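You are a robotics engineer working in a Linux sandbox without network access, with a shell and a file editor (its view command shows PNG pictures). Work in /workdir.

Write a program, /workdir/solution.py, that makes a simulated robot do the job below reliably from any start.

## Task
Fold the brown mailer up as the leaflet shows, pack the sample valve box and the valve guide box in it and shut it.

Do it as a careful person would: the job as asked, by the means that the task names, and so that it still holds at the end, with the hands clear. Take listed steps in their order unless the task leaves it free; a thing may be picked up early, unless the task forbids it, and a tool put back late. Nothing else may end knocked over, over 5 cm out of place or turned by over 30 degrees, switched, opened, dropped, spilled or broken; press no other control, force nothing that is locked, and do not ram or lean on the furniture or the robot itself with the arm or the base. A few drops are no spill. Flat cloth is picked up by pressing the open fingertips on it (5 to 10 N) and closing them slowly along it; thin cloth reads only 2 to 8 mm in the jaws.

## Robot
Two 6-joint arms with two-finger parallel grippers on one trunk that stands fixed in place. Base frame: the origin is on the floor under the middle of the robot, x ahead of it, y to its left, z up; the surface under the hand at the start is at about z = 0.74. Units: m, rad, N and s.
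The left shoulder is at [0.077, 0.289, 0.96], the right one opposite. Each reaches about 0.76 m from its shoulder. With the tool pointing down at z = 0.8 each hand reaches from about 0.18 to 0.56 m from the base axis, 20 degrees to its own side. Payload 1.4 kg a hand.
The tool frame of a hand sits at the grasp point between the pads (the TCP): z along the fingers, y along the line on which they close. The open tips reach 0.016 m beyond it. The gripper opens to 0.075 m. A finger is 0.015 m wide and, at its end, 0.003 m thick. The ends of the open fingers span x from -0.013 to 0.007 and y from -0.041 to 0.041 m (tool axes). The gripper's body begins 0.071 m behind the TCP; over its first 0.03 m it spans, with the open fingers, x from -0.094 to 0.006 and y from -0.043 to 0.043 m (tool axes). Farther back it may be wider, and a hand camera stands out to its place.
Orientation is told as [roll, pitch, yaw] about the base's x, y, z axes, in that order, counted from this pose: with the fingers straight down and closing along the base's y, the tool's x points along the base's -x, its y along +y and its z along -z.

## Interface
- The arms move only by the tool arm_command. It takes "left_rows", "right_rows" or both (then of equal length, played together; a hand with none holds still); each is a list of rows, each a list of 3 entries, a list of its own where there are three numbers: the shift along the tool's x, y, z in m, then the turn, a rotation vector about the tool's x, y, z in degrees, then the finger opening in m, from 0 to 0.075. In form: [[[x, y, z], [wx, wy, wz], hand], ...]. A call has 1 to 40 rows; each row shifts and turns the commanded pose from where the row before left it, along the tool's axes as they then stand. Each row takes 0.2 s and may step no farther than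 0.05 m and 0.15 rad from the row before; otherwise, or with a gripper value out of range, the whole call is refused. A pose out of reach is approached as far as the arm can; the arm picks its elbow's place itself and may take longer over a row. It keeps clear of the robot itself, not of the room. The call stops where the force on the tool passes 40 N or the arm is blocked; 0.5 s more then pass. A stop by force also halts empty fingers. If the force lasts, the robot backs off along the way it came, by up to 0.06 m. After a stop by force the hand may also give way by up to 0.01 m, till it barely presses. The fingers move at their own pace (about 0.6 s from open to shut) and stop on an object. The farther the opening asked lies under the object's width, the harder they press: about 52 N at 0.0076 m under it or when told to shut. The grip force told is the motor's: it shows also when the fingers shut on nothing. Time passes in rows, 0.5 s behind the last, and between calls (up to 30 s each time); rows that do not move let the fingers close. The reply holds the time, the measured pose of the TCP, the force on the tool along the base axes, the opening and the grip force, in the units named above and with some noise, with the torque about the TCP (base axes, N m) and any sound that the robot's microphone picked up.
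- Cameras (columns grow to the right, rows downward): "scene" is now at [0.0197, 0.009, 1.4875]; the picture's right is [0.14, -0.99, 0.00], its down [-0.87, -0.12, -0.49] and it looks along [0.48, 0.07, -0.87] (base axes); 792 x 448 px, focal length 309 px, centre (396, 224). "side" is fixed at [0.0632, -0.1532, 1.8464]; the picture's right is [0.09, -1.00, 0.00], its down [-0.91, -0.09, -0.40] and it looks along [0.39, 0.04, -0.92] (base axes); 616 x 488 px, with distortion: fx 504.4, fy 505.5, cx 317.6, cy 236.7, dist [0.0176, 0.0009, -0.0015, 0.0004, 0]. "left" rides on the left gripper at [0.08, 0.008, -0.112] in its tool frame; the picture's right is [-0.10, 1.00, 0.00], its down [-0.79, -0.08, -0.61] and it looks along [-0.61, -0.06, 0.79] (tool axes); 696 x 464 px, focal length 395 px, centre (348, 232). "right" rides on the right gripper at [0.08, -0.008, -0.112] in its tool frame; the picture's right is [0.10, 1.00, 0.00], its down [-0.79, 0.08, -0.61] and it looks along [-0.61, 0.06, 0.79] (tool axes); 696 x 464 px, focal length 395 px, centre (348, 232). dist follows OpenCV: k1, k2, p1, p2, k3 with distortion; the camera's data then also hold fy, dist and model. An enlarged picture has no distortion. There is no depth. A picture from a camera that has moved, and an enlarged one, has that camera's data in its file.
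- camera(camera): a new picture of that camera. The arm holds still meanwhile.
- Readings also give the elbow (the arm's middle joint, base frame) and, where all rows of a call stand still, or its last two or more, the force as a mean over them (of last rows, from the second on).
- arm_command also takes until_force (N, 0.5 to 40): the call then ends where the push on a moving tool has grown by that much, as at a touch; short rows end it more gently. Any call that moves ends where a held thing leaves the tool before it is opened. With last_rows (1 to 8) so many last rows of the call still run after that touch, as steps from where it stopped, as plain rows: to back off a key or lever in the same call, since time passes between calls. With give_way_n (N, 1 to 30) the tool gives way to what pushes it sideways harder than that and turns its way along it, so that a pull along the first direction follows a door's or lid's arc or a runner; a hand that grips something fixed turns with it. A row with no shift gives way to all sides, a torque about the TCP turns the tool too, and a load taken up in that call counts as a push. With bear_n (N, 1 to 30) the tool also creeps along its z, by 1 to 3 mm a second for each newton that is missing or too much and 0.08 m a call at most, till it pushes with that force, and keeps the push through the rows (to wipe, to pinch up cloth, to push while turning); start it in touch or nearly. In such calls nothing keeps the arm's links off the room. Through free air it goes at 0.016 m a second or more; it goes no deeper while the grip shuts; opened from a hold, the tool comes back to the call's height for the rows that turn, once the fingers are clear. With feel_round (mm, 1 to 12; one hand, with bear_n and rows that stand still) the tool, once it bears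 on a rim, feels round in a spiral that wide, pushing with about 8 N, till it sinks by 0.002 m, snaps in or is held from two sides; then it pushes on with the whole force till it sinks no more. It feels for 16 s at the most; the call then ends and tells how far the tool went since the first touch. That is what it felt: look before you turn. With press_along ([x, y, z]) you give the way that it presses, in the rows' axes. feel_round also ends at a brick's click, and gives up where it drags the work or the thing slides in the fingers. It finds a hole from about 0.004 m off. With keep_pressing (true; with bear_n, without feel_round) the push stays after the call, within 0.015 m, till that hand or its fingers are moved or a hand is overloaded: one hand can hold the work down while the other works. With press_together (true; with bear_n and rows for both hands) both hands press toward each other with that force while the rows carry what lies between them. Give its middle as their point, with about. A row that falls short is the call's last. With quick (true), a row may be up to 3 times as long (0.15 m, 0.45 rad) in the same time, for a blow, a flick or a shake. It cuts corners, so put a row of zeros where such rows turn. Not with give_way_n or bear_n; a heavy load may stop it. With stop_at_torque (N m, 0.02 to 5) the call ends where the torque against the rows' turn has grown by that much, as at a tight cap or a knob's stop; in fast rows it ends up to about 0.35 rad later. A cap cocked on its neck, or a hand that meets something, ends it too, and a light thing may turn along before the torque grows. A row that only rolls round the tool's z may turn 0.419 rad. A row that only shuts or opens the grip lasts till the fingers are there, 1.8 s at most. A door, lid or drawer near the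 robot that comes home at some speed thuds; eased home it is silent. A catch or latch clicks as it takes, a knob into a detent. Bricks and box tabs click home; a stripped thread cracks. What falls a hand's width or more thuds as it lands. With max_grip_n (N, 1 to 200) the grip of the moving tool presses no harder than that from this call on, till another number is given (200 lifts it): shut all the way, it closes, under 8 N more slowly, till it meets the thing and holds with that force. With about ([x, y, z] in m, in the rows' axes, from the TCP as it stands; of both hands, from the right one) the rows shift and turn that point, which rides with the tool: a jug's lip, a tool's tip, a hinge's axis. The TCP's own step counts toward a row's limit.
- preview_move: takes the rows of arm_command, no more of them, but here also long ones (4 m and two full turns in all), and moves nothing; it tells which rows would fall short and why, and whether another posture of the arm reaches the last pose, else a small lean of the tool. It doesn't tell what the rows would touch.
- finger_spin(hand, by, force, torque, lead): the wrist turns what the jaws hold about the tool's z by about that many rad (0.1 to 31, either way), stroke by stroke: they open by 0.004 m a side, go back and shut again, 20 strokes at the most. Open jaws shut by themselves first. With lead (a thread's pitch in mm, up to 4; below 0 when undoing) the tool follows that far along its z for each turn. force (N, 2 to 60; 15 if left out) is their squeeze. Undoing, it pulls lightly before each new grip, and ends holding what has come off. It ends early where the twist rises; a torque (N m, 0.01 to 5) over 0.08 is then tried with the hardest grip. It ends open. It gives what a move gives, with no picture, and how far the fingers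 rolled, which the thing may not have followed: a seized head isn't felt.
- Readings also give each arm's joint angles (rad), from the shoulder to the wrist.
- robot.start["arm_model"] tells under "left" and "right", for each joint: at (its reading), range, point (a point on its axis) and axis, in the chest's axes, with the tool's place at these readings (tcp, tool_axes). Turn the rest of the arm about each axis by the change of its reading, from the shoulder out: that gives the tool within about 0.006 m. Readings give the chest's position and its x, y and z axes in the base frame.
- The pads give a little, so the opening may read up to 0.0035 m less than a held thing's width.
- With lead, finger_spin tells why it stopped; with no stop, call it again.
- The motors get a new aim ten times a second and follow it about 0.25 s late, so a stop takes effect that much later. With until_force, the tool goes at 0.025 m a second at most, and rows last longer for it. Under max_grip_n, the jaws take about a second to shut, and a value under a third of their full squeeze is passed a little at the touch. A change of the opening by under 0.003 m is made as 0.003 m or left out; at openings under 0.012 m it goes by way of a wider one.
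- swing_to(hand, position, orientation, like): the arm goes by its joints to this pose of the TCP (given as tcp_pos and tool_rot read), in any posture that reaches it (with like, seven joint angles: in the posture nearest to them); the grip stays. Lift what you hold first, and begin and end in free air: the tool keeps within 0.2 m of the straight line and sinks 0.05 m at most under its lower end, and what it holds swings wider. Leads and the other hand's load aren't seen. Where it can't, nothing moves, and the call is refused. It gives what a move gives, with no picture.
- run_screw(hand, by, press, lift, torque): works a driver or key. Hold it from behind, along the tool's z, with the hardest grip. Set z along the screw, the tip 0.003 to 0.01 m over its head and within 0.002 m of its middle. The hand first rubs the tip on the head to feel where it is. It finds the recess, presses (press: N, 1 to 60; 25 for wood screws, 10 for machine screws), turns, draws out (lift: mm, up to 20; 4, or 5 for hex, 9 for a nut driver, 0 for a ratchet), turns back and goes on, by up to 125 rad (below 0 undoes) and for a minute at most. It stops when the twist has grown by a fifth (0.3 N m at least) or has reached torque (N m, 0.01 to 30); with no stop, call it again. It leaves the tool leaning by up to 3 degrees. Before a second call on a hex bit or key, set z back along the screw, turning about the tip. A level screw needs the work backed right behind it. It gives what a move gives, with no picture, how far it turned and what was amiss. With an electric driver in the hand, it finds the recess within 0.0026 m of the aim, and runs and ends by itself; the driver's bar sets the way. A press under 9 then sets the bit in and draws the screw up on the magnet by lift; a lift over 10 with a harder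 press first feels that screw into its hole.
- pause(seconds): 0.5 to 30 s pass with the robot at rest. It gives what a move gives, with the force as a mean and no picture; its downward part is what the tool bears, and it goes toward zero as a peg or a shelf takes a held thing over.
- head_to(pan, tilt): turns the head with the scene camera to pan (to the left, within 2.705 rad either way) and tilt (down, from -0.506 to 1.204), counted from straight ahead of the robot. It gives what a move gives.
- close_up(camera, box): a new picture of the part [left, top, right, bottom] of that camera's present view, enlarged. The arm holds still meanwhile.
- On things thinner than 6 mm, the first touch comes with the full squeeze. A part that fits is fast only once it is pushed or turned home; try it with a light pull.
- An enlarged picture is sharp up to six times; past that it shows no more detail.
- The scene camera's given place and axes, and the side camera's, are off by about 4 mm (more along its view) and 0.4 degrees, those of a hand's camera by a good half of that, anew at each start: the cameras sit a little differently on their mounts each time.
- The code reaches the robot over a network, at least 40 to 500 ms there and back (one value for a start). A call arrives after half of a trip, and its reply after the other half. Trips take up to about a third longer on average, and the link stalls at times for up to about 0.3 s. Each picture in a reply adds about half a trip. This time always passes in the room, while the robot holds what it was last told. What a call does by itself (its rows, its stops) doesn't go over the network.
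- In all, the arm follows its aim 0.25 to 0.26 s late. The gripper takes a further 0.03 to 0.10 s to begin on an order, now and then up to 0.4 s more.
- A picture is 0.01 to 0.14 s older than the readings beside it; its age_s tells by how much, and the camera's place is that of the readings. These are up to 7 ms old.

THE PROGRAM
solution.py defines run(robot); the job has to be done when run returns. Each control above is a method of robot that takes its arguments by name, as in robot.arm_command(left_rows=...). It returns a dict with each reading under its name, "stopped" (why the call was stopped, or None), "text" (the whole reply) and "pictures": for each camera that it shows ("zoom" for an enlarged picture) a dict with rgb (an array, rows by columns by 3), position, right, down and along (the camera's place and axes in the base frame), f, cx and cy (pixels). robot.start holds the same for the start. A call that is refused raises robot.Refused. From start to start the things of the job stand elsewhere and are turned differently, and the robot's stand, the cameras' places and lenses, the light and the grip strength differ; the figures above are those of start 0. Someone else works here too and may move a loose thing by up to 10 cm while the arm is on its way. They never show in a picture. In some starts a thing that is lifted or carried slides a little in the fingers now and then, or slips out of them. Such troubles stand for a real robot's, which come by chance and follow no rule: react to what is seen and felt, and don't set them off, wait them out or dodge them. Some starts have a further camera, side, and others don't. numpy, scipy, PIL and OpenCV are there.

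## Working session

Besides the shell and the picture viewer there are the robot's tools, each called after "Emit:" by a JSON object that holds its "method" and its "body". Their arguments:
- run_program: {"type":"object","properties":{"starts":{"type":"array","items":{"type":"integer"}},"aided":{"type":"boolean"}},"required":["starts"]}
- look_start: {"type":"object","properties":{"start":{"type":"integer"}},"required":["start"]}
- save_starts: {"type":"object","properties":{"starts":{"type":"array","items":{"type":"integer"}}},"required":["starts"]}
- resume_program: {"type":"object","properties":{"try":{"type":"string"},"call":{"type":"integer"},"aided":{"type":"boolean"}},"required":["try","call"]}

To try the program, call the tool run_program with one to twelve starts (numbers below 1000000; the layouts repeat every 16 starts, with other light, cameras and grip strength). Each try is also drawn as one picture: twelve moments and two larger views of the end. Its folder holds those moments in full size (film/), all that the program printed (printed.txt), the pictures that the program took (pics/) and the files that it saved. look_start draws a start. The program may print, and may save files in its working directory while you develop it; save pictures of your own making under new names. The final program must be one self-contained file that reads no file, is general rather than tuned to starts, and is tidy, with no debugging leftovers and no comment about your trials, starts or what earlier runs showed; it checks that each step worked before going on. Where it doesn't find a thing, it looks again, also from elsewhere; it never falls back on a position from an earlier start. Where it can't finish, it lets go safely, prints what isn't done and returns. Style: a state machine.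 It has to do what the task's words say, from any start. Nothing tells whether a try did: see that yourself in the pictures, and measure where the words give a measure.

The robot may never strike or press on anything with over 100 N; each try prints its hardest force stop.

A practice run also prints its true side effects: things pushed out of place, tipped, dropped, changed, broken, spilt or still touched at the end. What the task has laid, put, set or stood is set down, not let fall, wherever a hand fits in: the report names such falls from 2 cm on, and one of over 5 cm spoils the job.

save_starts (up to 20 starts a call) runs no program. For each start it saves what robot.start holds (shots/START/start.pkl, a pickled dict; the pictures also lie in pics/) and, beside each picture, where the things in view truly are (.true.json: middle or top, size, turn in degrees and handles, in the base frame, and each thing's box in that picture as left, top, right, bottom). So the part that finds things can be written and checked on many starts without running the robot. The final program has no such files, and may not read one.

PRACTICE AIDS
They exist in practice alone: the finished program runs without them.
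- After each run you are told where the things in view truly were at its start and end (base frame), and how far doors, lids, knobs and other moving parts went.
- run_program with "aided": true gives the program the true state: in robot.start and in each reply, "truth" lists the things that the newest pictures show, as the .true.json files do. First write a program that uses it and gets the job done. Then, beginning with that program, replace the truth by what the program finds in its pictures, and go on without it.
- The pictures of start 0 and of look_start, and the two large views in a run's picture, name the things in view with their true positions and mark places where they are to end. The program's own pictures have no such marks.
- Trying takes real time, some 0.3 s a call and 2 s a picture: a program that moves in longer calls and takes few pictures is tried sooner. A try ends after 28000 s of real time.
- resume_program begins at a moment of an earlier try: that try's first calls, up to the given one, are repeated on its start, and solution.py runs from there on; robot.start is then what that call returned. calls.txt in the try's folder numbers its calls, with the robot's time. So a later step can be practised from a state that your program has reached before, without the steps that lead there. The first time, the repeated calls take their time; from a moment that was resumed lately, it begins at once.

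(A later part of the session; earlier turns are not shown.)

```bash
cd /workdir; cat core.py
```

```text
import itertools
import re
from collections import namedtuple

import cv2
import numpy as np
from scipy.optimize import least_squares
from scipy.spatial.transform import Rotation

inv = np.linalg.inv
norm = np.linalg.norm
rad = np.radians

# ---------------------------------------------------------------- geometry


def unit(v):
    v = np.array(v, float)
    return v / norm(v)


def pose(p, R=np.eye(3)):
    T = np.eye(4)
    T[:3, :3], T[:3, 3] = R, p
    return T


def turn(v):
    """Rotation matrix of a rotation vector."""
    return cv2.Rodrigues(np.array(v, float))[0]


def turn_of(R):
    return Rotation.from_matrix(R).as_rotvec()


def Rx(a):
    c, s = np.cos(a), np.sin(a)
    return np.array([[1, 0, 0], [0, c, -s], [0, s, c]])


def Ry(a):
    c, s = np.cos(a), np.sin(a)
    return np.array([[c, 0, s], [0, 1, 0], [-s, 0, c]])


def Rz(a):
    c, s = np.cos(a), np.sin(a)
    return np.array([[c, -s, 0], [s, c, 0], [0, 0, 1]])


def twist(x):
    return pose(x[:3], turn(x[3:]))


def twist_of(T):
    return np.r_[T[:3, 3], turn_of(T[:3, :3])]


def apply(T, X):
    return np.asarray(X) @ T[:3, :3].T + T[:3, 3]


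def between(A, B, u):
    return pose(A[:3, 3] + (B[:3, 3] - A[:3, 3]) * u, A[:3, :3] @ turn(turn_of(A[:3, :3].T @ B[:3, :3]) * u))


def stride(A, B, length, angle):
    """How many steps of this length or angle lie between two poses."""
    step = twist_of(inv(A) @ B)
    return max(norm(step[:3]) / length, norm(step[3:]) / angle)


def on_table(x):
    return pose([x[0], x[1], TABLE], Rz(x[2]))


def flat_of(M):
    return np.array([M[0, 3], M[1, 3], np.arctan2(M[1, 0], M[0, 0])])


# ---------------------------------------------------------------- the arms

TABLE = 0.74
SIDE = {'left': 1.0, 'right': -1.0}
DOWN = np.diag([-1.0, 1.0, -1.0])
LIMITS = np.array([[-2.583, -1.536, 0.035, -1.536, 0.035, -2.059], [3.019, 2.059, 3.054, 1.536, 3.107, 2.059]])
UPPER, FORE, FORE_BEND, WRIST = 0.264, np.hypot(0.245, 0.06), np.arctan2(0.06, 0.245), 0.074
HAND = np.array([0.044, 0.0, 0.1663])
TIP = 0.015
FLEX = np.array([0, 0.7, 1.8, 6.2, 4.7, 0]) / 1000      # rad for each N m of weight
PLAY = np.array([2.7, 0.8, 0.3, 0.6, 1.2, 0.7]) / 1000  # backlash, rad
LAG = np.array([4.3, 13.3, 9.0, 10.5, 9.5, 8.0]) / 1000  # how far friction holds a joint behind its aim
STIFF = np.array([75, 75, 75, 10, 10, 10])              # N m for each rad between a joint and its aim


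def links(s, q):
    """Joint places, the two axes across the wrist, and the tool pose of the arm on side s."""
    R = Rz(-s * q[0])
    p0 = np.array([0.06, 0.3 * s, 0.96])
    p1 = p0 + R @ [0.02, 0, 0]
    R = R @ Ry(q[1])
    p2 = p1 + R @ [0, 0, UPPER]
    R = R @ Ry(q[2] - np.pi / 2)
    p3 = p2 + R @ [0.245, 0, 0.06]
    R = R @ Ry(q[3] - np.pi / 2)
    p4 = p3 - R[:, 2] * WRIST
    tool = R @ Rx(s * (q[4] - np.pi / 2)) @ Rz(s * q[5]) @ DOWN
    return [p0, p1, p2, p3, p4], R, pose(p4 + tool @ HAND, tool)


def forward(s, q):
    return links(s, q)[2]


def inverse(s, T):
    """Joint angles for a tool pose; None where it is too far."""
    W = T[:3, 3] - T[:3, :3] @ HAND - [0.06, 0.3 * s, 0.96]
    heading = np.arctan2(W[1], W[0])
    R = Rz(-heading) @ T[:3, :3] @ DOWN
    a, b, c = np.arctan2(R[0, 2], R[2, 2]), -np.arcsin(np.clip(R[1, 2], -1, 1)), np.arctan2(R[1, 0], R[1, 1])
    r, z = np.hypot(W[0], W[1]) - 0.02 + WRIST * np.sin(a), W[2] + WRIST * np.cos(a)
    cos = (r * r + z * z - UPPER ** 2 - FORE ** 2) / (2 * UPPER * FORE)
    if abs(cos) > 1:
        return None
    bend = np.arccos(cos)
    q2 = np.arctan2(r, z) - np.arctan2(FORE * np.sin(bend), UPPER + FORE * cos)
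    q3 = bend + FORE_BEND
    return np.array([-s * heading, q2, q3, (a - q2 - q3) % (2 * np.pi) - np.pi, np.pi / 2 + s * b, s * c])


def slack(q):
    return -1.0 if q is None else min((q - LIMITS[0]).min(), (LIMITS[1] - q).min())


def sag(s, q):
    """How far the arm's weight bends each joint beyond its motor."""
    p, R, T = links(s, q)
    centres = np.array([(p[1] + p[2]) / 2, (p[2] + p[3]) / 2, (p[3] + p[4]) / 2, p[4] + T[:3, 2] * 0.02,
                        p[4] + T[:3, :3] @ [0.005, 0, 0.075]])
    weights = np.array([1.3, 1.0, 0.45, 0.4, 0.7]) * 9.81
    torque = np.zeros(6)
    for j, axis in zip(range(1, 5), (R[:, 1], R[:, 1], R[:, 1], s * R[:, 0])):
        lever = weights[j - 1:] @ (centres[j - 1:] - p[j])
        torque[j] = lever[0] * axis[1] - lever[1] * axis[0]
    return FLEX * torque


def yielding(s, q, wrench):
    """How far beyond q the motors must aim for the tool to push with this force and torque."""
    p, R, T = links(s, q)
    axes = np.array([[0, 0, -s], R[:, 1], R[:, 1], R[:, 1], s * R[:, 0], -s * T[:3, 2]])
    return np.sum(axes * (np.cross(T[:3, 3] - np.array(p + p[-1:]), wrench[:3]) + wrench[3:]), axis=1) / STIFF


def told_pose(reply, name):
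    return pose(reply[name + '_tcp_pos'], Rotation.from_euler('xyz', reply[name + '_tool_rot']).as_matrix() @ DOWN)


class Stuck(Exception):
    """A step cannot be done."""


# A place on a hand's way: tool pose, opening, the force it exerts, and the spot (x, y) of the fingertip that does.
Go = namedtuple('Go', 'pose grip force spot', defaults=(None, (0, 0, 0), (0, 0)))


class Arm:
    """One arm: its errors (joint offsets, stand, camera mount), what it was told and where it is."""
    SPREAD = np.array([0.035] * 6 + [0.01, 0.006, 0.005, 0.008, 0.012, 0.001] + [0.002] * 3 + [0.004] * 3)

    def __init__(self, name, reply):
        self.name, self.s = name, SIDE[name]
        self.errors = np.zeros(18)
        self.way = np.zeros(6)
        self.read(reply)
        self.lose(reply)
        self.grip = min(0.075, self.width)
        right, down, along = [-0.0974 * self.s, 0.9952, 0], [-0.7871, -0.077 * self.s, -0.612], [-0.6091, -0.0597 * self.s, 0.7908]
        self.mount = pose([0.0795, 0.0077 * self.s, -0.1129], Rotation.from_matrix(np.column_stack([right, down, along])).as_matrix())

    def read(self, reply):
        self.q = inverse(self.s, told_pose(reply, self.name))
        self.force = np.array(reply[self.name + '_wrist_force'])
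        self.width = reply[self.name + '_grip_width']

    def lose(self, reply):
        """The commanded pose is no longer known: take the measured one for it."""
        self.told, self.aim, self.lost = told_pose(reply, self.name), self.q.copy(), True
        self.lead, self.wrench = np.zeros(6), np.zeros(6)

    def home(self):
        """A pose beside the work, out of the head camera's view of it."""
        return pose([0.27, 0.50 * self.s, 0.98], Rz(0.7 * self.s) @ DOWN)

    def stand(self, e):
        foot = np.array([0.06, 0.3 * self.s, 0.96])
        R = turn(e[9:12])
        return pose(foot + e[6:9] - R @ foot, R)

    def tool_at(self, q, way, e=None):
        e = self.errors if e is None else e
        return self.stand(e) @ forward(self.s, q + e[:6] + sag(self.s, q) - PLAY * way)

    def camera_at(self, q, way, e=None):
        e = self.errors if e is None else e
        return self.tool_at(q, way, e) @ self.mount @ twist(e[12:])

    def tool(self):
        """Where the tool truly is."""
        return self.tool_at(self.q, self.way)

    def goal(self):
        """Where the tool was last sent."""
        return self.tool_at(self.aim, np.zeros(6))

    def joints_for(self, T):
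        q = inverse(self.s, inv(self.stand(self.errors)) @ T)
        if q is None:
            return None
        q = q - self.errors[:6]
        return q - sag(self.s, q)

    def order(self, q, grip, wrench):
        """The pose to command for joint angles q, aimed ahead by what friction and the push take."""
        step = q - self.aim
        self.way = np.clip(self.way + step / 0.004, -1, 1)
        self.lead = np.clip(self.lead + 3 * step, -LAG, LAG) if abs(step).max() > 1e-6 else self.lead
        self.aim, self.wrench = q, wrench
        q = q + self.lead + PLAY * self.way + yielding(self.s, q, wrench)
        return forward(self.s, np.clip(q, LIMITS[0] + 0.012, LIMITS[1] - 0.012)), grip

    def rows(self, T, grip, parts):
        """Rows that lead the commanded pose to T."""
        rows = []
        for left in range(parts, 0, -1):
            U = between(self.told, T, 1 / left)
            step = twist_of(inv(self.told) @ U)
            self.told, self.grip = U, self.grip + (grip - self.grip) / left
            rows.append([step[:3].tolist(), np.degrees(step[3:]).tolist(), float(np.clip(self.grip, 0, 0.075))])
        return rows


# Balls round the hand, in tool axes: centre, radius, and which finger carries it.
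BALLS = np.array([[0, 0, 6, 11, 1], [0, 0, 6, 11, -1], [-12, 3, -17, 22, 1], [-12, -3, -17, 22, -1],
                  [-28, 8, -45, 36, 1], [-28, -8, -45, 36, -1], [-18, 22, -77, 34, 0], [-18, -22, -77, 34, 0],
                  [-70, 22, -75, 36, 0], [-70, -22, -75, 36, 0], [-44, 0, -120, 34, 0], [-44, 0, -166, 44, 0],
                  [40, 0, -125, 16, 0], [90, 0, -120, 28, 0]]) / [1000, 1000, 1000, 1000, 1]
STAND = [(pose([0, 0, 0.885]), [0.17, 0.44, 0.03]), (pose([-0.05, 0, 1.2]), [0.1, 0.08, 0.45])]
LEAFLET = (pose([0.68, -0.48, 0.9], Rz(-0.22)), [0.15, 0.36, 0.25])
BENCH = (pose([0.6, 0, TABLE - 0.1]), [0.6, 1.0, 0.1])


def balls(arm, q, grip):
    """Centres and radii of balls that cover the hand and the forearm."""
    p, R, T = links(arm.s, q + arm.errors[:6])
    hand = apply(T, BALLS[:, :3] + np.outer(BALLS[:, 4], [0, grip / 2, 0]))
    motor = [p[4] + R[:, 0] * 0.066, (p[3] + p[4]) / 2 + R[:, 0] * 0.055]
    fore = [p[3] + (p[2] - p[3]) * u for u in (0, 0.25, 0.5, 0.75, 1)]
    return apply(arm.stand(arm.errors), np.vstack([hand, motor, fore])), np.r_[BALLS[:, 3], 0.042, 0.038, [0.05] * 5]


def gap(centres, radii, blocks):
    """The least distance between balls and blocks (pose, half size)."""
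    return min((norm(np.maximum(abs((centres - T[:3, 3]) @ T[:3, :3]) - half, 0), axis=1) - radii).min() for T, half in blocks)


def aimed(point, z, y, touch=(0, 0)):
    """The tool pose with fingers along z, closing along y, whose tip has its spot touch (x, y) at point."""
    z = unit(z)
    x = unit(np.cross(y, z))
    R = np.column_stack([x, np.cross(z, x), z])
    return pose(np.asarray(point) - R @ [touch[0], touch[1], TIP], R)


def leaning(degrees, towards):
    """The direction that is turned from straight down by so much towards a level direction."""
    return np.r_[unit(towards[:2]) * np.sin(rad(degrees)), -np.cos(rad(degrees))]


def raised(T, by):
    return pose([0, 0, by]) @ T


def backed(T, by):
    return T @ pose([0, 0, -by])


class Rig:
    """Both arms, and ways through free air."""

    def __init__(self, robot):
        self.robot = robot
        self.arms = {name: Arm(name, robot.start) for name in SIDE}
        self.left, self.right = self.arms['left'], self.arms['right']
        self.reply = robot.start
        self.leaflet = LEAFLET
        self.carrying = False

    def other(self, arm):
        return self.right if arm is self.left else self.left

    def obstacles(self):
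        return []

    def take(self, reply):
        for arm in self.arms.values():
            arm.read(reply)
        self.reply = reply
        return reply

    def follow(self, paths, rest=0, **options):
        """paths: for each arm equally many (joint angles, opening, wrench), one for each row."""
        marks = list(zip(*(p + p[-1:] * rest for p in paths.values())))
        rows, origin = {a: [] for a in paths}, []
        for index, mark in enumerate(marks):
            orders = {a: a.order(*m) for a, m in zip(paths, mark)}
            parts = 1 + int(max(stride(a.told, T, 0.045, 0.14) for a, (T, _) in orders.items()))
            origin += [index] * parts
            for a, (T, grip) in orders.items():
                rows[a] += a.rows(T, grip, parts)
        for k in range(0, len(origin), 40):
            reply = self.take(self.robot.arm_command(**{a.name + '_rows': r[k:k + 40] for a, r in rows.items()}, **options))
            trouble = reply['stopped'] or next((v for k, v in reply.items() if 'out of reach' in k), None)
            if trouble:
                row = re.search(r'row (\d+)', trouble)
                row = min(k + int(row.group(1)), len(origin)) - 1 if row else k
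                holds = {a: (a.aim, a.grip, a.wrench) for a in self.arms.values() if a not in rows and a.wrench.any()}
                for arm in self.arms.values() if reply['stopped'] else rows:
                    arm.lose(reply)
                for arm in rows:
                    arm.grip = rows[arm][row][2]
                if 'left the tool' not in trouble or self.carrying:
                    raise Stuck('a move was cut short: %s' % trouble)
                ahead = marks[min(origin[row] + 1, len(marks) - 1):]
                paths = {a: list(path) for a, path in zip(paths, zip(*ahead))}
                return self.follow({**paths, **{a: [hold] * len(ahead) for a, hold in holds.items()}}, **options)

    def move(self, plans, speed=0.1, rest=0, **options):
        """plans: for each arm a list of poses or Go; the lists are played together, leg by leg, each at its speed."""
        at = {a: (a.goal(), a.grip, a.wrench) for a in plans}
        paths = {a: [] for a in plans}
        for k in range(max(len(p) for p in plans.values())):
            to = {}
            for a, p in plans.items():
                go = p[min(k, len(p) - 1)]
                go = go if isinstance(go, Go) else Go(go)
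                torque = np.cross(go.pose[:3, :3] @ [*go.spot, TIP], go.force)
                to[a] = (go.pose, at[a][1] if go.grip is None else go.grip, np.r_[go.force, torque])
            v = speed[min(k, len(speed) - 1)] if isinstance(speed, list) else speed
            count = 1 + int(max(max(stride(at[a][0], to[a][0], 0.2 * v, min(0.11, 1.2 * v)), norm(to[a][2] - at[a][2]) / 6) for a in plans))
            for a in plans:
                for u in np.arange(1, count + 1) / count:
                    q = a.joints_for(between(at[a][0], to[a][0], u))
                    if slack(q) < 0.015:
                        raise Stuck('the %s arm does not reach' % a.name)
                    paths[a].append((q, *(was + (now - was) * u for was, now in zip(at[a][1:], to[a][1:]))))
            at = to
        self.follow(paths, rest, **options)

    def settle(self, arms, within=0.0012, tries=3):
        """Nudge free arms until they are where they were sent."""
        for _ in range(tries):
            astray = [a for a in arms if stride(a.tool(), a.goal(), within, 12 * within) > 1]
            if not astray:
                break
            for a in astray:
                miss = a.aim + PLAY * a.way - a.q
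                big = abs(miss) > 0.0015
                same = np.sign(miss) == np.sign(a.lead)
                more = np.clip(a.lead + miss, -2.5 * LAG, 2.5 * LAG)
                a.lead = np.where(big, np.where(same, more, 0.9 * LAG * np.sign(miss)), a.lead)
                a.way = np.where(big, np.clip(a.way + miss / 0.004, -1, 1), a.way)
            self.follow({a: [(a.aim, a.grip, a.wrench)] for a in astray})

    def room(self, arm, q, grip, blocks, others):
        """How much room the arm has at these joint angles."""
        centres, radii = balls(arm, q, grip)
        apart = (norm(centres[:, None] - others[0], axis=2) - radii[:, None] - others[1]).min()
        return min(gap(centres, radii, blocks), apart - 0.01, gap(centres[:-1], radii[:-1], STAND))

    def way_to(self, arm, T, grip, load=0.0):
        """Joint angles, row by row, on a clear way to T; None if there is none."""
        end = arm.joints_for(T)
        if slack(end) < 0.02:
            return None
        other = self.other(arm)
        others, blocks = balls(other, other.q, other.width), [BENCH, self.leaflet] + self.obstacles()
        blocks = [(B, np.array(half) + [0, 0, load]) for B, half in blocks]
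        wide = max(grip, arm.grip)
        needs = [min(0.02, self.room(arm, q, wide, blocks, others) - 0.002) for q in (arm.aim, end)]
        ends = arm.goal()[:3, 3], T[:3, 3]

        def leg(a, b):
            count = int(np.ceil(max(abs(b - a).max() / 0.1, 1)))
            while True:
                path = [a + (b - a) * u for u in np.linspace(0, 1, count + 1)]
                tools = [forward(arm.s, q) for q in path]
                steps = np.array([twist_of(inv(A) @ B) for A, B in zip(tools, tools[1:])])
                if norm(steps[:, :3], axis=1).max() < 0.03 and norm(steps[:, 3:], axis=1).max() < 0.105:
                    break
                count += 1 + count // 4
            for q, tool in zip(path[1:], tools[1:]):
                need = min(n + 0.2 * max(0, norm(tool[:3, 3] - p) - 0.04) for n, p in zip(needs, ends))
                if self.room(arm, q, wide, blocks, others) < min(0.02, need):
                    return None
            return path[1:]

        def escapes(U):
            near = [raised(U, 0.07), backed(U, 0.08), raised(U, 0.15), raised(backed(U, 0.08), 0.08)]
            near += [pose(Rz(a) @ [0.06, 0, 0.04]) @ U for a in np.arange(4) * np.pi / 2]
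            return [q for q in map(arm.joints_for, near) if slack(q) > 0.02]

        # Two trees of clear legs grow from the ends until one can be joined to the other.
        trees, chance = [[[arm.aim]], [[end]]], np.random.default_rng(0)
        tries = [escapes(arm.goal()), escapes(T)]
        direct = leg(arm.aim, end)
        for count in range(0 if direct else 600):
            k = count % 2
            if tries[k]:
                branch, q = trees[k][0], tries[k].pop(0)
            else:
                branch = trees[k][chance.integers(len(trees[k]))]
                pull = arm.joints_for(arm.home()) - branch[-1]
                q = branch[-1] + pull * chance.uniform(0, 1) ** 3 + chance.normal(0, chance.uniform(0.04, 0.3), 6)
            twig = slack(q) > 0.02 and leg(branch[-1], q)
            if twig:
                trees[k].append(branch + twig)
                for facing in sorted(trees[1 - k], key=lambda b: norm(b[-1] - q))[:2]:
                    out, back = (trees[k][-1], facing) if k == 0 else (facing, trees[k][-1])
                    bridge = leg(out[-1], back[-1])
                    if bridge:
                        return out[1:] + bridge + back[-2::-1]
        return direct

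    def travel(self, arm, T, grip=None, load=0.0):
        """Go to T through free air; load is how far a held thing hangs under the fingers."""
        grip = arm.grip if grip is None else grip
        path = self.way_to(arm, T, grip, load)
        if path is None:
            raise Stuck('the %s arm finds no clear way' % arm.name)
        self.follow({arm: [(q, grip, np.zeros(6)) for q in path]})
        if arm.lost:
            self.retell(arm)

    def retell(self, arm):
        """Tell the robot the arm's pose afresh, so that rows count from a known place."""
        told = forward(arm.s, arm.aim)
        rot = Rotation.from_matrix(told[:3, :3] @ DOWN).as_euler('xyz')
        self.take(self.robot.swing_to(hand=arm.name, position=told[:3, 3].tolist(), orientation=rot.tolist(),
                                      like=[*arm.aim[:2], 0.0, *arm.aim[2:]]))
        arm.told, arm.lead, arm.lost = told, np.zeros(6), False

    def go_home(self, *arms):
        for arm in arms or (self.left, self.right):
            if norm(twist_of(inv(arm.goal()) @ arm.home())) > 0.05:
                self.travel(arm, arm.home())

    def picture(self, name):
        return self.robot.camera(camera=name)['pictures'][name]
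```

```bash
cd /workdir; cat job.py
```

```text
# ---------------------------------------------------------------- the job

X, Y, UP = np.eye(3)
SIZES = {'sample valve box': np.array([0.125, 0.036, 0.034]), 'valve guide box': np.array([0.070, 0.042, 0.020])}
PARKS = {'sample valve box': (0.53, 0.44), 'valve guide box': (0.39, -0.47)}
CREASE = 1.1  # N m that it takes to fold a metre of crease
LID = ('L', 'T', 'lW', 'rW')
LID_LEFT = on_table([0.35, 0.02, 0.0])
LID_AWAY = on_table([0.38, 0.0, -np.pi / 2])
# The fingertip's way behind an ear: the ear's angle, the spot on the flat blank, and the hand's heading, lean and roll.
EAR_WAYS = {'B': [(-8, 130, 76, 25, 52, 70), (45, 130, 82, 40, 53, 60), (85, 130, 86, 60, 52, 40), (105, 130, 84, 70, 47, 25),
                  (125, 129, 77, 80, 46, 12), (142, 129, 71, 88, 46, 2)],
            'F': [(-8, 134, 73, 10, 52, 0), (50, 134, 78, 10, 52, 0), (100, 130, 90, 2, 52, 0), (141, 129, 90, -7, 52, 0)]}


def steps(a, b, by):
    return np.linspace(a, b, int(np.ceil(abs(b - a) / by)) + 1)


class Hands(Rig):
    """What the hands can do to the mailer and the two boxes."""

    def __init__(self, robot):
        super().__init__(robot)
        self.M = None
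        self.angles = {}
        self.boxes = {}

    def panels(self, M, names):
        """Blocks round some panels of the mailer at M."""
        blocks, places = [], frames(self.angles)
        for name in names:
            outline = np.array(PANELS[name][3]) / 1000
            low, high = outline.min(0), outline.max(0)
            blocks.append((M @ places[name] @ pose([*(low + high) / 2, 0.0015]), [*(high - low) / 2, 0.002]))
        return blocks

    def obstacles(self):
        return [(T, SIZES[name] / 2) for name, T in self.boxes.items()] + ([] if self.M is None else self.panels(self.M, PANELS))

    def at(self, point, z, y, touch=(0, 0)):
        """A tool pose from a fingertip place in the mailer's axes, in mm."""
        return self.M @ aimed(np.array(point) / 1000, z, y, np.array(touch) / 1000)

    def pause(self, seconds):
        self.take(self.robot.pause(seconds=seconds))

    def press(self, spots, force, spot=(0, 0)):
        """Set hovering fingertips down gently at their poses and bear on them."""
        self.move({a: [raised(T, 0.007)] for a, T in spots.items()})
        self.settle(list(spots), 0.002)
        self.move({a: [raised(T, -0.002), Go(T, None, -force * UP, spot)] for a, T in spots.items()}, 0.022)

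    def pin(self, arm, point, z, y, opening=0.07, force=20):
        """Hold the card down with both fingertips."""
        T = max((self.at(point, z, np.multiply(y, flip)) for flip in (1, -1)),
                key=lambda T: self.ease(arm, [T, raised(T, 0.09)], opening))
        self.travel(arm, raised(T, 0.09), opening)
        self.press({arm: T}, force)

    def unpin(self, arm):
        self.move({arm: [arm.goal(), raised(arm.goal(), 0.09)]})

    def stroke(self, arm, points):
        """Poses that lead the shut fingertips over points, as many of them as are in easy reach."""
        best = (0, 0, [])
        blocks = STAND + [self.leaflet] + [(T, SIZES[name] / 2) for name, T in self.boxes.items()]
        for lean, roll in ((3, 0), (3, 1), (3, -1), (18, 1), (18, -1), (32, 1), (32, -1)):
            way = []
            for p in points:
                away = unit((p - [0.06, 0.3 * arm.s, 0]) * [1, 1, 0])
                T = aimed(p, leaning(lean, away), np.cross(UP, away)) @ pose([0, 0, 0], Rz(roll * np.pi / 2))
                joints = [arm.joints_for(raised(T, h)) for h in (0, 0.05)]
                if min(map(slack, joints)) < 0.08 or min(gap(*balls(arm, q, 0), blocks) for q in joints) < 0.005:
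                    break
                way.append(T)
            best = max(best, (len(way), -lean, way), key=lambda b: b[:2])
        return best[2]

    def slide_blank(self, goal):
        """Catch the flat blank between two fingertips in opposite nooks and slide it towards goal, as far as one stroke gets."""
        start, end = flat_of(self.M), flat_of(goal)
        end[2] = start[2] + (end[2] - start[2] + np.pi) % (2 * np.pi) - np.pi
        places = [on_table(start + (end - start) * u) for u in np.linspace(0, 1, 13)]
        best = (0, None)
        for one, two in (((145, -62), (-145, 62)), ((145, 62), (-145, -62)), ((87, 228), (-145, -62)), ((-87, 228), (145, -62))):
            for nooks in ((one, two), (two, one)):
                ways = [self.stroke(a, [apply(M, [x / 1000, y / 1000, 0.001]) for M in places])
                        for a, (x, y) in zip((self.left, self.right), nooks)]
                count = 0
                for A, B in zip(*ways):
                    (a, ra), (b, rb) = balls(self.left, self.left.joints_for(A), 0), balls(self.right, self.right.joints_for(B), 0)
                    if (norm(a[:, None] - b, axis=2) - ra[:, None] - rb).min() < 0.03:
                        break
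                    count += 1
                best = max(best, (count, [w[:count] for w in ways], nooks), key=lambda b: b[0])
        if best[0] < 3:
            raise Stuck('the hands do not reach the blank')
        count, ways, nooks = best
        plans, landings, ends = {}, {}, {}
        for arm, way, facing, nook in zip((self.left, self.right), ways, ways[::-1], nooks):
            outward = np.r_[np.sign(nook), 0] * 0.009
            landings[arm] = pose(places[0][:3, :3] @ outward) @ way[0]
            ends[arm] = pose(places[count - 1][:3, :3] @ outward) @ way[-1]
            plans[arm] = [Go(T, None, 4 * unit((U - T)[:3, 3]) - 4 * UP) for T, U in zip(way, facing)]
            self.travel(arm, raised(landings[arm], 0.04), 0.0)
        self.press(landings, 4)
        self.move(plans, [0.02, 0.06], rest=2)
        self.move({a: [T, raised(T, 0.05)] for a, T in ends.items()}, [0.03, 0.1])
        self.M = places[count - 1]

    def wall_grasp(self, x, lean, flip, upright=84):
        """A tool pose, in the mailer's axes, that has the front wall's top between the fingertips."""
        return frames({'F': upright})['F'] @ aimed([x, -0.101, 0.0015], [np.sin(rad(lean)), np.cos(rad(lean)), 0], UP * flip)

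    def pinch(self, arm, T, force=0):
        self.travel(arm, raised(T, 0.045), 0.04)
        self.move({arm: [T]})
        self.settle([arm], 0.002)
        self.move({arm: [Go(T, 0.0)]}, rest=5, max_grip_n=35)
        if force:
            self.move({arm: [Go(T, None, -force * UP)]})

    def let_go(self, arm):
        T = arm.goal()
        self.move({arm: [T, Go(T, 0.04)]}, rest=2, max_grip_n=200)
        self.move({arm: [raised(T, 0.045)]})

    def hold_front(self, arm, x=0.05):
        """Hold the mailer down by its upright front wall, from the arm's own side."""
        self.pinch(arm, self.M @ self.wall_grasp(-x * arm.s, 42 * arm.s, arm.s, 86), 12)

    def turn_tray(self, goal):
        """Take the mailer by its upright front wall and slide it to goal."""
        start, end = flat_of(self.M), flat_of(goal)
        places = [on_table(start + (end - start) * u) for u in np.linspace(0, 1, 9)]
        options = []
        for arm, x, lean, flip in itertools.product(self.arms.values(), (-0.06, -0.03, 0.03, 0.06), (0, 15, -15, 30, -30), (1, -1)):
            way = [M @ self.wall_grasp(x, lean, flip, 80) for M in places]
            ease = self.ease(arm, way + [raised(way[0], 0.045), raised(way[-1], 0.045)], 0.04)
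            if ease > 0:
                room = min(gap(*(b[10:] for b in balls(arm, arm.joints_for(T), 0)), self.panels(M, LID)) for M, T in zip(places, way))
                options.append((min(ease, 8 * room), arm, way))
        if not options:
            raise Stuck('no hand can turn the mailer')
        _, arm, way = max(options, key=lambda o: o[0])
        self.go_home(self.other(arm))
        self.pinch(arm, way[0])
        self.move({arm: [raised(T, 0.001) for T in way]}, 0.08, rest=2)
        self.M = goal
        self.let_go(arm)

    def ease(self, arm, poses, grip=0.0):
        """How easily the arm takes these poses: under zero, it cannot."""
        joints = [arm.joints_for(T) for T in poses]
        spare = min(map(slack, joints))
        if spare < 0.02:
            return -1.0
        return min(spare - 0.02, 5 * min(gap(*balls(arm, q, grip), STAND + [self.leaflet]) for q in joints))

    def crease(self, hinges, out, length, roll=38, weight=22, squeeze=11):
        """Break a flat flap's crease: one fingertip stands behind the hinge, the other grips the edge and the hand rolls."""
        out = np.array([*out, 0.0])
        wide, tight = min(75, length + 14), length + 6

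        def poses(hinge, flip):
            def hand(degrees, height, width):
                z, y = leaning(degrees, out), leaning(degrees + 90, out)
                return self.at([*hinge, 3 + height] - 6 * out, z, y * flip, (0, -flip * width / 2))
            return (hand(-4, 40, wide), hand(-4, 0, wide), hand(-4, 0, tight), hand(roll, 0, tight - 2), hand(roll, 0, 75),
                    backed(hand(roll, 30, 75), 0.02))

        arm, (above, down, shut, rolled, end, away), flip = max(
            ((a, poses(h, f), f) for a in self.arms.values() for h in hinges for f in (1, -1)), key=lambda option: self.ease(*option[:2], 0.075))
        push = -weight * UP, (0, -flip * tight / 2000)
        self.go_home(self.other(arm))
        self.travel(arm, above, wide / 1000)
        self.press({arm: down}, weight, push[1])
        self.move({arm: [Go(shut, (tight - 6) / 1000, *push)]}, rest=4, max_grip_n=squeeze)
        self.move({arm: [Go(rolled, None, *push)]}, 0.09, rest=4)
        self.move({arm: [Go(end, 0.075, *push)]}, rest=2, max_grip_n=200)
        self.move({arm: [end, away]})

    def behind(self, panel, angles, point, z, y, force, opening=0.0, spot=(0, 0)):
        """The fingertip pushing on the outer face of a panel, at a point given as on the flat blank."""
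        F = frames({**self.angles, **angles})[panel]
        p = apply(F, [point[0] / 1000, point[1] / 1000, -0.002])
        p[2] = max(p[2], 0.002)
        return Go(self.M @ aimed(p, z, y, spot), opening, self.M[:3, :3] @ F[:3, 2] * force, spot)

    def wedge(self, arm, T, out):
        """Slide the fingertips along the bench under a flap's raised edge, to T."""
        before = pose(self.M[:3, :3] @ out * 0.035) @ T
        self.travel(arm, raised(before, 0.04), 0.0)
        self.press({arm: before}, 2)
        self.move({arm: [Go(T, None, -2 * UP)]}, 0.05)

    def raise_wall(self, arm, wall, x, arc, hold=12):
        """Push the front or back wall up and well beyond upright; arc lists (degrees, mm from the hinge)."""
        out = Y if wall == 'B' else -Y
        arc = [(a, np.interp(a, *zip(*arc))) for a in np.unique(np.r_[steps(arc[0][0], arc[-1][0], 10), [a for a, r in arc]])]
        way = max(([self.behind(wall, {wall: a}, (x, out[1] * (56.5 + r)), leaning(52, -out), out * flip, CREASE * 180 / r * min(1, a / 15))
                    for a, r in arc] for flip in (1, -1)), key=lambda w: self.ease(arm, [go.pose for go in w]))
        self.wedge(arm, way[0].pose, out)
        self.move({arm: way})
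        self.pause(hold)
        self.move({arm: [backed(way[-1].pose, 0.13)]})
        self.angles[wall] = 87

    def fold_ear(self, arm, wall, hold=11):
        """Push an ear on the arm's side round its upright hinge, well beyond square; low down, so that its wall stays put."""
        side, back, ear = -arm.s, (1 if wall == 'B' else -1), arm.name[0] + wall + 'E'
        table, way = np.array(EAR_WAYS[wall]), []
        for a in steps(table[0, 0], table[-1, 0], 15):
            out, height, heading, lean, roll = (np.interp(a, table[:, 0], column) for column in table.T[1:])
            towards = -side * np.cos(rad(heading)) * X + np.sin(rad(heading)) * Y
            z = leaning(lean, towards)
            way.append(self.behind(ear, {ear: a}, (side * out, back * height), z, turn(z * side * rad(roll)) @ np.cross(UP, towards),
                                   CREASE * 57 / 40 * (a > 0)))
        ready = pose(self.M[:3, :3] @ Y * back * 0.012) @ way[0].pose
        self.travel(arm, pose(self.M[:3, :3] @ [side * 0.04, 0, 0.02]) @ ready, 0.0)
        self.move({arm: [ready]}, 0.07)
        self.settle([arm], 0.002)
        self.move({arm: way})
        self.pause(hold)
        self.move({arm: [go.pose for go in way[:5:-1]] + [raised(backed(way[6].pose, 0.04), 0.03)]})
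        self.angles[ear] = 90

    def stand_back(self, arm):
        """Bring the back wall upright, by a push behind the lid's wing."""
        side, wing = -arm.s, arm.name[0] + 'W'
        towards = -side * np.cos(rad(15)) * X + np.sin(rad(15)) * Y
        way = [self.behind(wing, {'B': a}, (side * 115, 175), leaning(60, towards), side * towards, 0) for a in (56, 70, 82, 94)]
        aside = pose(self.M[:3, :3] @ X * side * 0.05)
        self.travel(arm, aside @ way[0].pose, 0.0)
        self.move({arm: way}, 0.07, rest=3)
        self.move({arm: [way[2].pose, aside @ way[2].pose]})
        self.angles['B'] = 86

    def roll_side(self, arm, holder):
        """Raise the side wall on the arm's side, roll its inner half over the ears and pinch it home."""
        side, key = -arm.s, arm.name[0]

        def hand(outer, top, inward, forward, along, opening=0.0):
            R = Rx(rad(forward)) @ Ry(side * rad(inward))
            angles = {key + 'O': outer, key + 'T': min(top / 2, 90), key + 'I': top - min(top / 2, 90)}
            force = CREASE * 110 / (42 if top else 112) * min(1, outer / 15)
            spot = (0.006 * forward / 40, side * opening / 2)
            return self.behind(key + 'I', angles, (side * np.interp(outer, (20, 90), (212, 205)), along), R @ -UP, R @ -X, force, opening, spot)

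        rise = [hand(a, 0, np.interp(a, (30, 90), (52, 35)), np.interp(a, (20, 90), (0, 25)), -30) for a in steps(0, 90, 10)]
        over = [hand(90, a, np.interp(a, (0, 70), (35, 0)), np.interp(a, (0, 60), (25, 40)), np.interp(a, (0, 80), (-30, -5)))
                for a in steps(10, 80, 10)]
        astride = [hand(90, a, 0, 40, -5, w / 1000) for a, w in ((80, 56), (95, 58), (115, 52), (135, 42), (155, 28), (172, 15))]
        held = holder.goal()
        edge = self.M @ pose([-side * 0.093, 0, 0])
        self.move({holder: [held, edge @ pose([0, 0, 0], Ry(-side * rad(5.5))) @ inv(edge) @ held]}, 0.05)
        show(self, 'tilted', arm, holder)
        self.wedge(arm, rise[0].pose, side * X)
        self.move({holder: [held, Go(held, None, -16 * UP)]}, 0.05)
        show(self, 'wedged', arm, holder)
        self.move({arm: rise})
        show(self, 'risen', arm, holder)
        self.move({arm: over}, 0.08)
        show(self, 'over', arm, holder)
        self.move({arm: astride[:1]}, 0.025)
        show(self, 'open', arm, holder)
        self.move({arm: astride[1:3]}, 0.025)
        show(self, 'astride', arm, holder)
        self.move({arm: astride[3:]}, 0.025)
        show(self, 'closing', arm, holder)
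        T = self.M @ aimed([side * 0.090, -0.005, 0.020], leaning(40, Y), -X, (0.006, 0))
        self.move({arm: [Go(T, 0.0)]}, rest=7, max_grip_n=8)
        show(self, 'pinched', arm, holder)
        self.move({arm: [Go(raised(T, -0.008), None, -8 * UP)]}, 0.022)
        show(self, 'slid', arm, holder)
        self.move({arm: [Go(T, 0.04)]}, rest=3, max_grip_n=200)
        self.move({arm: [backed(T, 0.08)]})
        self.angles.update({key + 'O': 90, key + 'T': 90, key + 'I': 90})

    def grasp_of(self, arm, B, size):
        """The most upright pose in which the arm can take the box at B across its width."""
        along, across = B[:3, 0], B[:3, 1]
        best = (np.inf, None)
        for pitch in (0, 15, -15, 30, -30, 45, -45):
            for tilt in (0, 12, -12, 24, -24):
                for flip in (1, -1):
                    R = turn(along * rad(tilt)) @ turn(across * rad(pitch))
                    point = B[:3, 3] + UP * (max(0.008, size[2] - 0.024) - size[2] / 2 + 0.02 * abs(np.sin(rad(tilt))))
                    T = aimed(point, R @ -UP, R @ across * flip)
                    joints = [arm.joints_for(U) for U in (T, backed(T, 0.06))]
                    spare = min(map(slack, joints))
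                    if spare > 0.04 and min(gap(*balls(arm, q, 0.075), STAND + [self.leaflet]) for q in joints) > 0.005:
                        cost = abs(pitch) / 30 + abs(tilt) / 8 - min(spare, 0.7) - 0.3 * flip * T[0, 0] * -flip
                        if cost < best[0]:
                            best = (cost, T)
        return best[1]

    def pick(self, arm, name):
        """Take a box; returns its pose in the tool's axes."""
        B, size = self.boxes[name], SIZES[name]
        T = self.grasp_of(arm, B, size)
        if T is None:
            raise Stuck('the %s is out of reach' % name)
        self.travel(arm, backed(T, 0.06), 0.075)
        self.move({arm: [T]})
        self.settle([arm], 0.002)
        self.move({arm: [Go(T, 0.0)]}, rest=7, max_grip_n=12)
        held = inv(arm.tool()) @ B
        del self.boxes[name]
        self.move({arm: [raised(backed(T, 0.05), 0.03)]})
        return held

    def park(self, arm, name):
        held, size = self.pick(arm, name), SIZES[name]
        spots = [pose([*PARKS[name], TABLE + size[2] / 2], Rz(a)) for a in np.arange(0, 2 * np.pi, np.pi / 8)]
        B = max(spots, key=lambda B: min(min(slack(arm.joints_for(raised(B @ inv(held), h))) for h in (0, 0.07)), 0.25)
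                - 0.1 * (B @ inv(held))[0, 0])
        T = B @ inv(held)
        self.travel(arm, raised(T, 0.07), load=0.03)
        self.move({arm: [raised(T, 0.01), raised(T, -0.002)]}, [0.08, 0.02])
        self.move({arm: [Go(raised(T, -0.002), 0.075)]}, rest=3, max_grip_n=200)
        self.move({arm: [backed(T, 0.07)]})
        self.boxes[name] = B

    def viewpoints(self, arm, count):
        """Hand camera poses round the flat blank that differ much in all joints."""
        chance, found = np.random.default_rng(1), []
        other = self.other(arm)
        others, blocks = balls(other, other.q, other.width), [BENCH, self.leaflet] + self.obstacles()
        for _ in range(1500):
            z = leaning(chance.uniform(0, 60), Rz(chance.uniform(0, 7)) @ X)
            R = aimed([0, 0, 0], z, Rz(chance.uniform(0, 7)) @ X)[:3, :3]
            target = apply(self.M, [0, 0.03, 0]) + [*chance.uniform(-0.04, 0.04, 2), 0]
            T = pose(target - R @ (arm.mount[:3, 3] + unit([-0.4, 0, 0.9]) * chance.uniform(0.26, 0.32)), R)
            q = arm.joints_for(T)
            if slack(q) > 0.1 and (R @ unit([-0.4, 0, 0.9]))[2] < -0.6 and self.room(arm, q, 0.075, blocks, others) > 0.03:
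                found.append((q, T))
        chosen = found[:1]
        while len(chosen) < min(count, len(found)):
            chosen.append(max(found, key=lambda f: min(norm((f[0] - c[0]) * [2, 2, 1.5, 1, 1, 0.5]) for c in chosen)))
        return [T for q, T in sorted(chosen, key=lambda c: c[0][5])]

    def learn_arm(self, arm, count):
        """Find the arm's errors from hand camera pictures of the flat blank."""
        views = []
        for T in self.viewpoints(arm, count):
            if self.way_to(arm, T, 0.075) is None:
                continue
            self.travel(arm, T, 0.075)
            self.pause(0.5)
            c = self.picture(arm.name)
            guess = inv(arm.camera_at(arm.q, arm.way)) @ self.M
            seen, weight, points, _ = fit_flat(c, guess) if len(views) < 3 else fit_flat(c, guess, (0.01, 0.03), (20, 12, 6, 4, 4))
            if points > 60:
                views.append((arm.q.copy(), arm.way.copy(), seen, weight))
                fit = calibrate(arm, views, self.M, 0.0003)
        self.go_home(arm)
        return len(views), fit.cost

    def head_view(self, centre, half):
        """An enlarged head camera picture round a point."""
        c = self.head
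        Xc = apply(inv(campose(c)), centre)
        (u, v), (h, w) = pix(c, Xc), c['shape']
        du = c['f'] * half / Xc[2]
        box = [max(0, u - du), max(0, v - du * 0.8), min(w, u + du), min(h, v + du * 0.8)]
        return self.robot.close_up(camera='scene', box=[int(b) for b in box])['pictures']['zoom']

    def survey(self):
        self.go_home(*sorted(self.arms.values(), key=lambda a: -abs(a.goal()[1, 3])))
        self.take(self.robot.head_to(pan=0.0, tilt=1.08))
        c = self.picture('scene')
        self.head = {**{k: v for k, v in c.items() if k != 'rgb'}, 'shape': c['rgb'].shape[:2]}
        M, _ = find_blank([c])
        seen = fit_flat(c, inv(campose(c)) @ M, (0.01, 0.02), (8, 6, 4, 3))[0]
        self.M = on_table(flat_of(campose(c) @ seen))
        c = self.head_view(apply(self.M, [0, 0.06, 0]), 0.33)
        seen = fit_flat(c, seen, (0.005, 0.008), (10, 6, 4, 3))[0]
        self.M = on_table(flat_of(campose(c) @ seen))
        self.eye = self.M @ inv(seen)

    def see_flat(self):
        c = self.head_view(apply(self.M, [0, 0.06, 0]), 0.33)
        seen = fit_flat(c, inv(self.eye) @ self.M, (0.02, 0.05), (30, 20, 10, 6, 4, 3))[0]
        self.M = on_table(flat_of(self.eye @ seen))
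        self.eye = self.M @ inv(seen)
```

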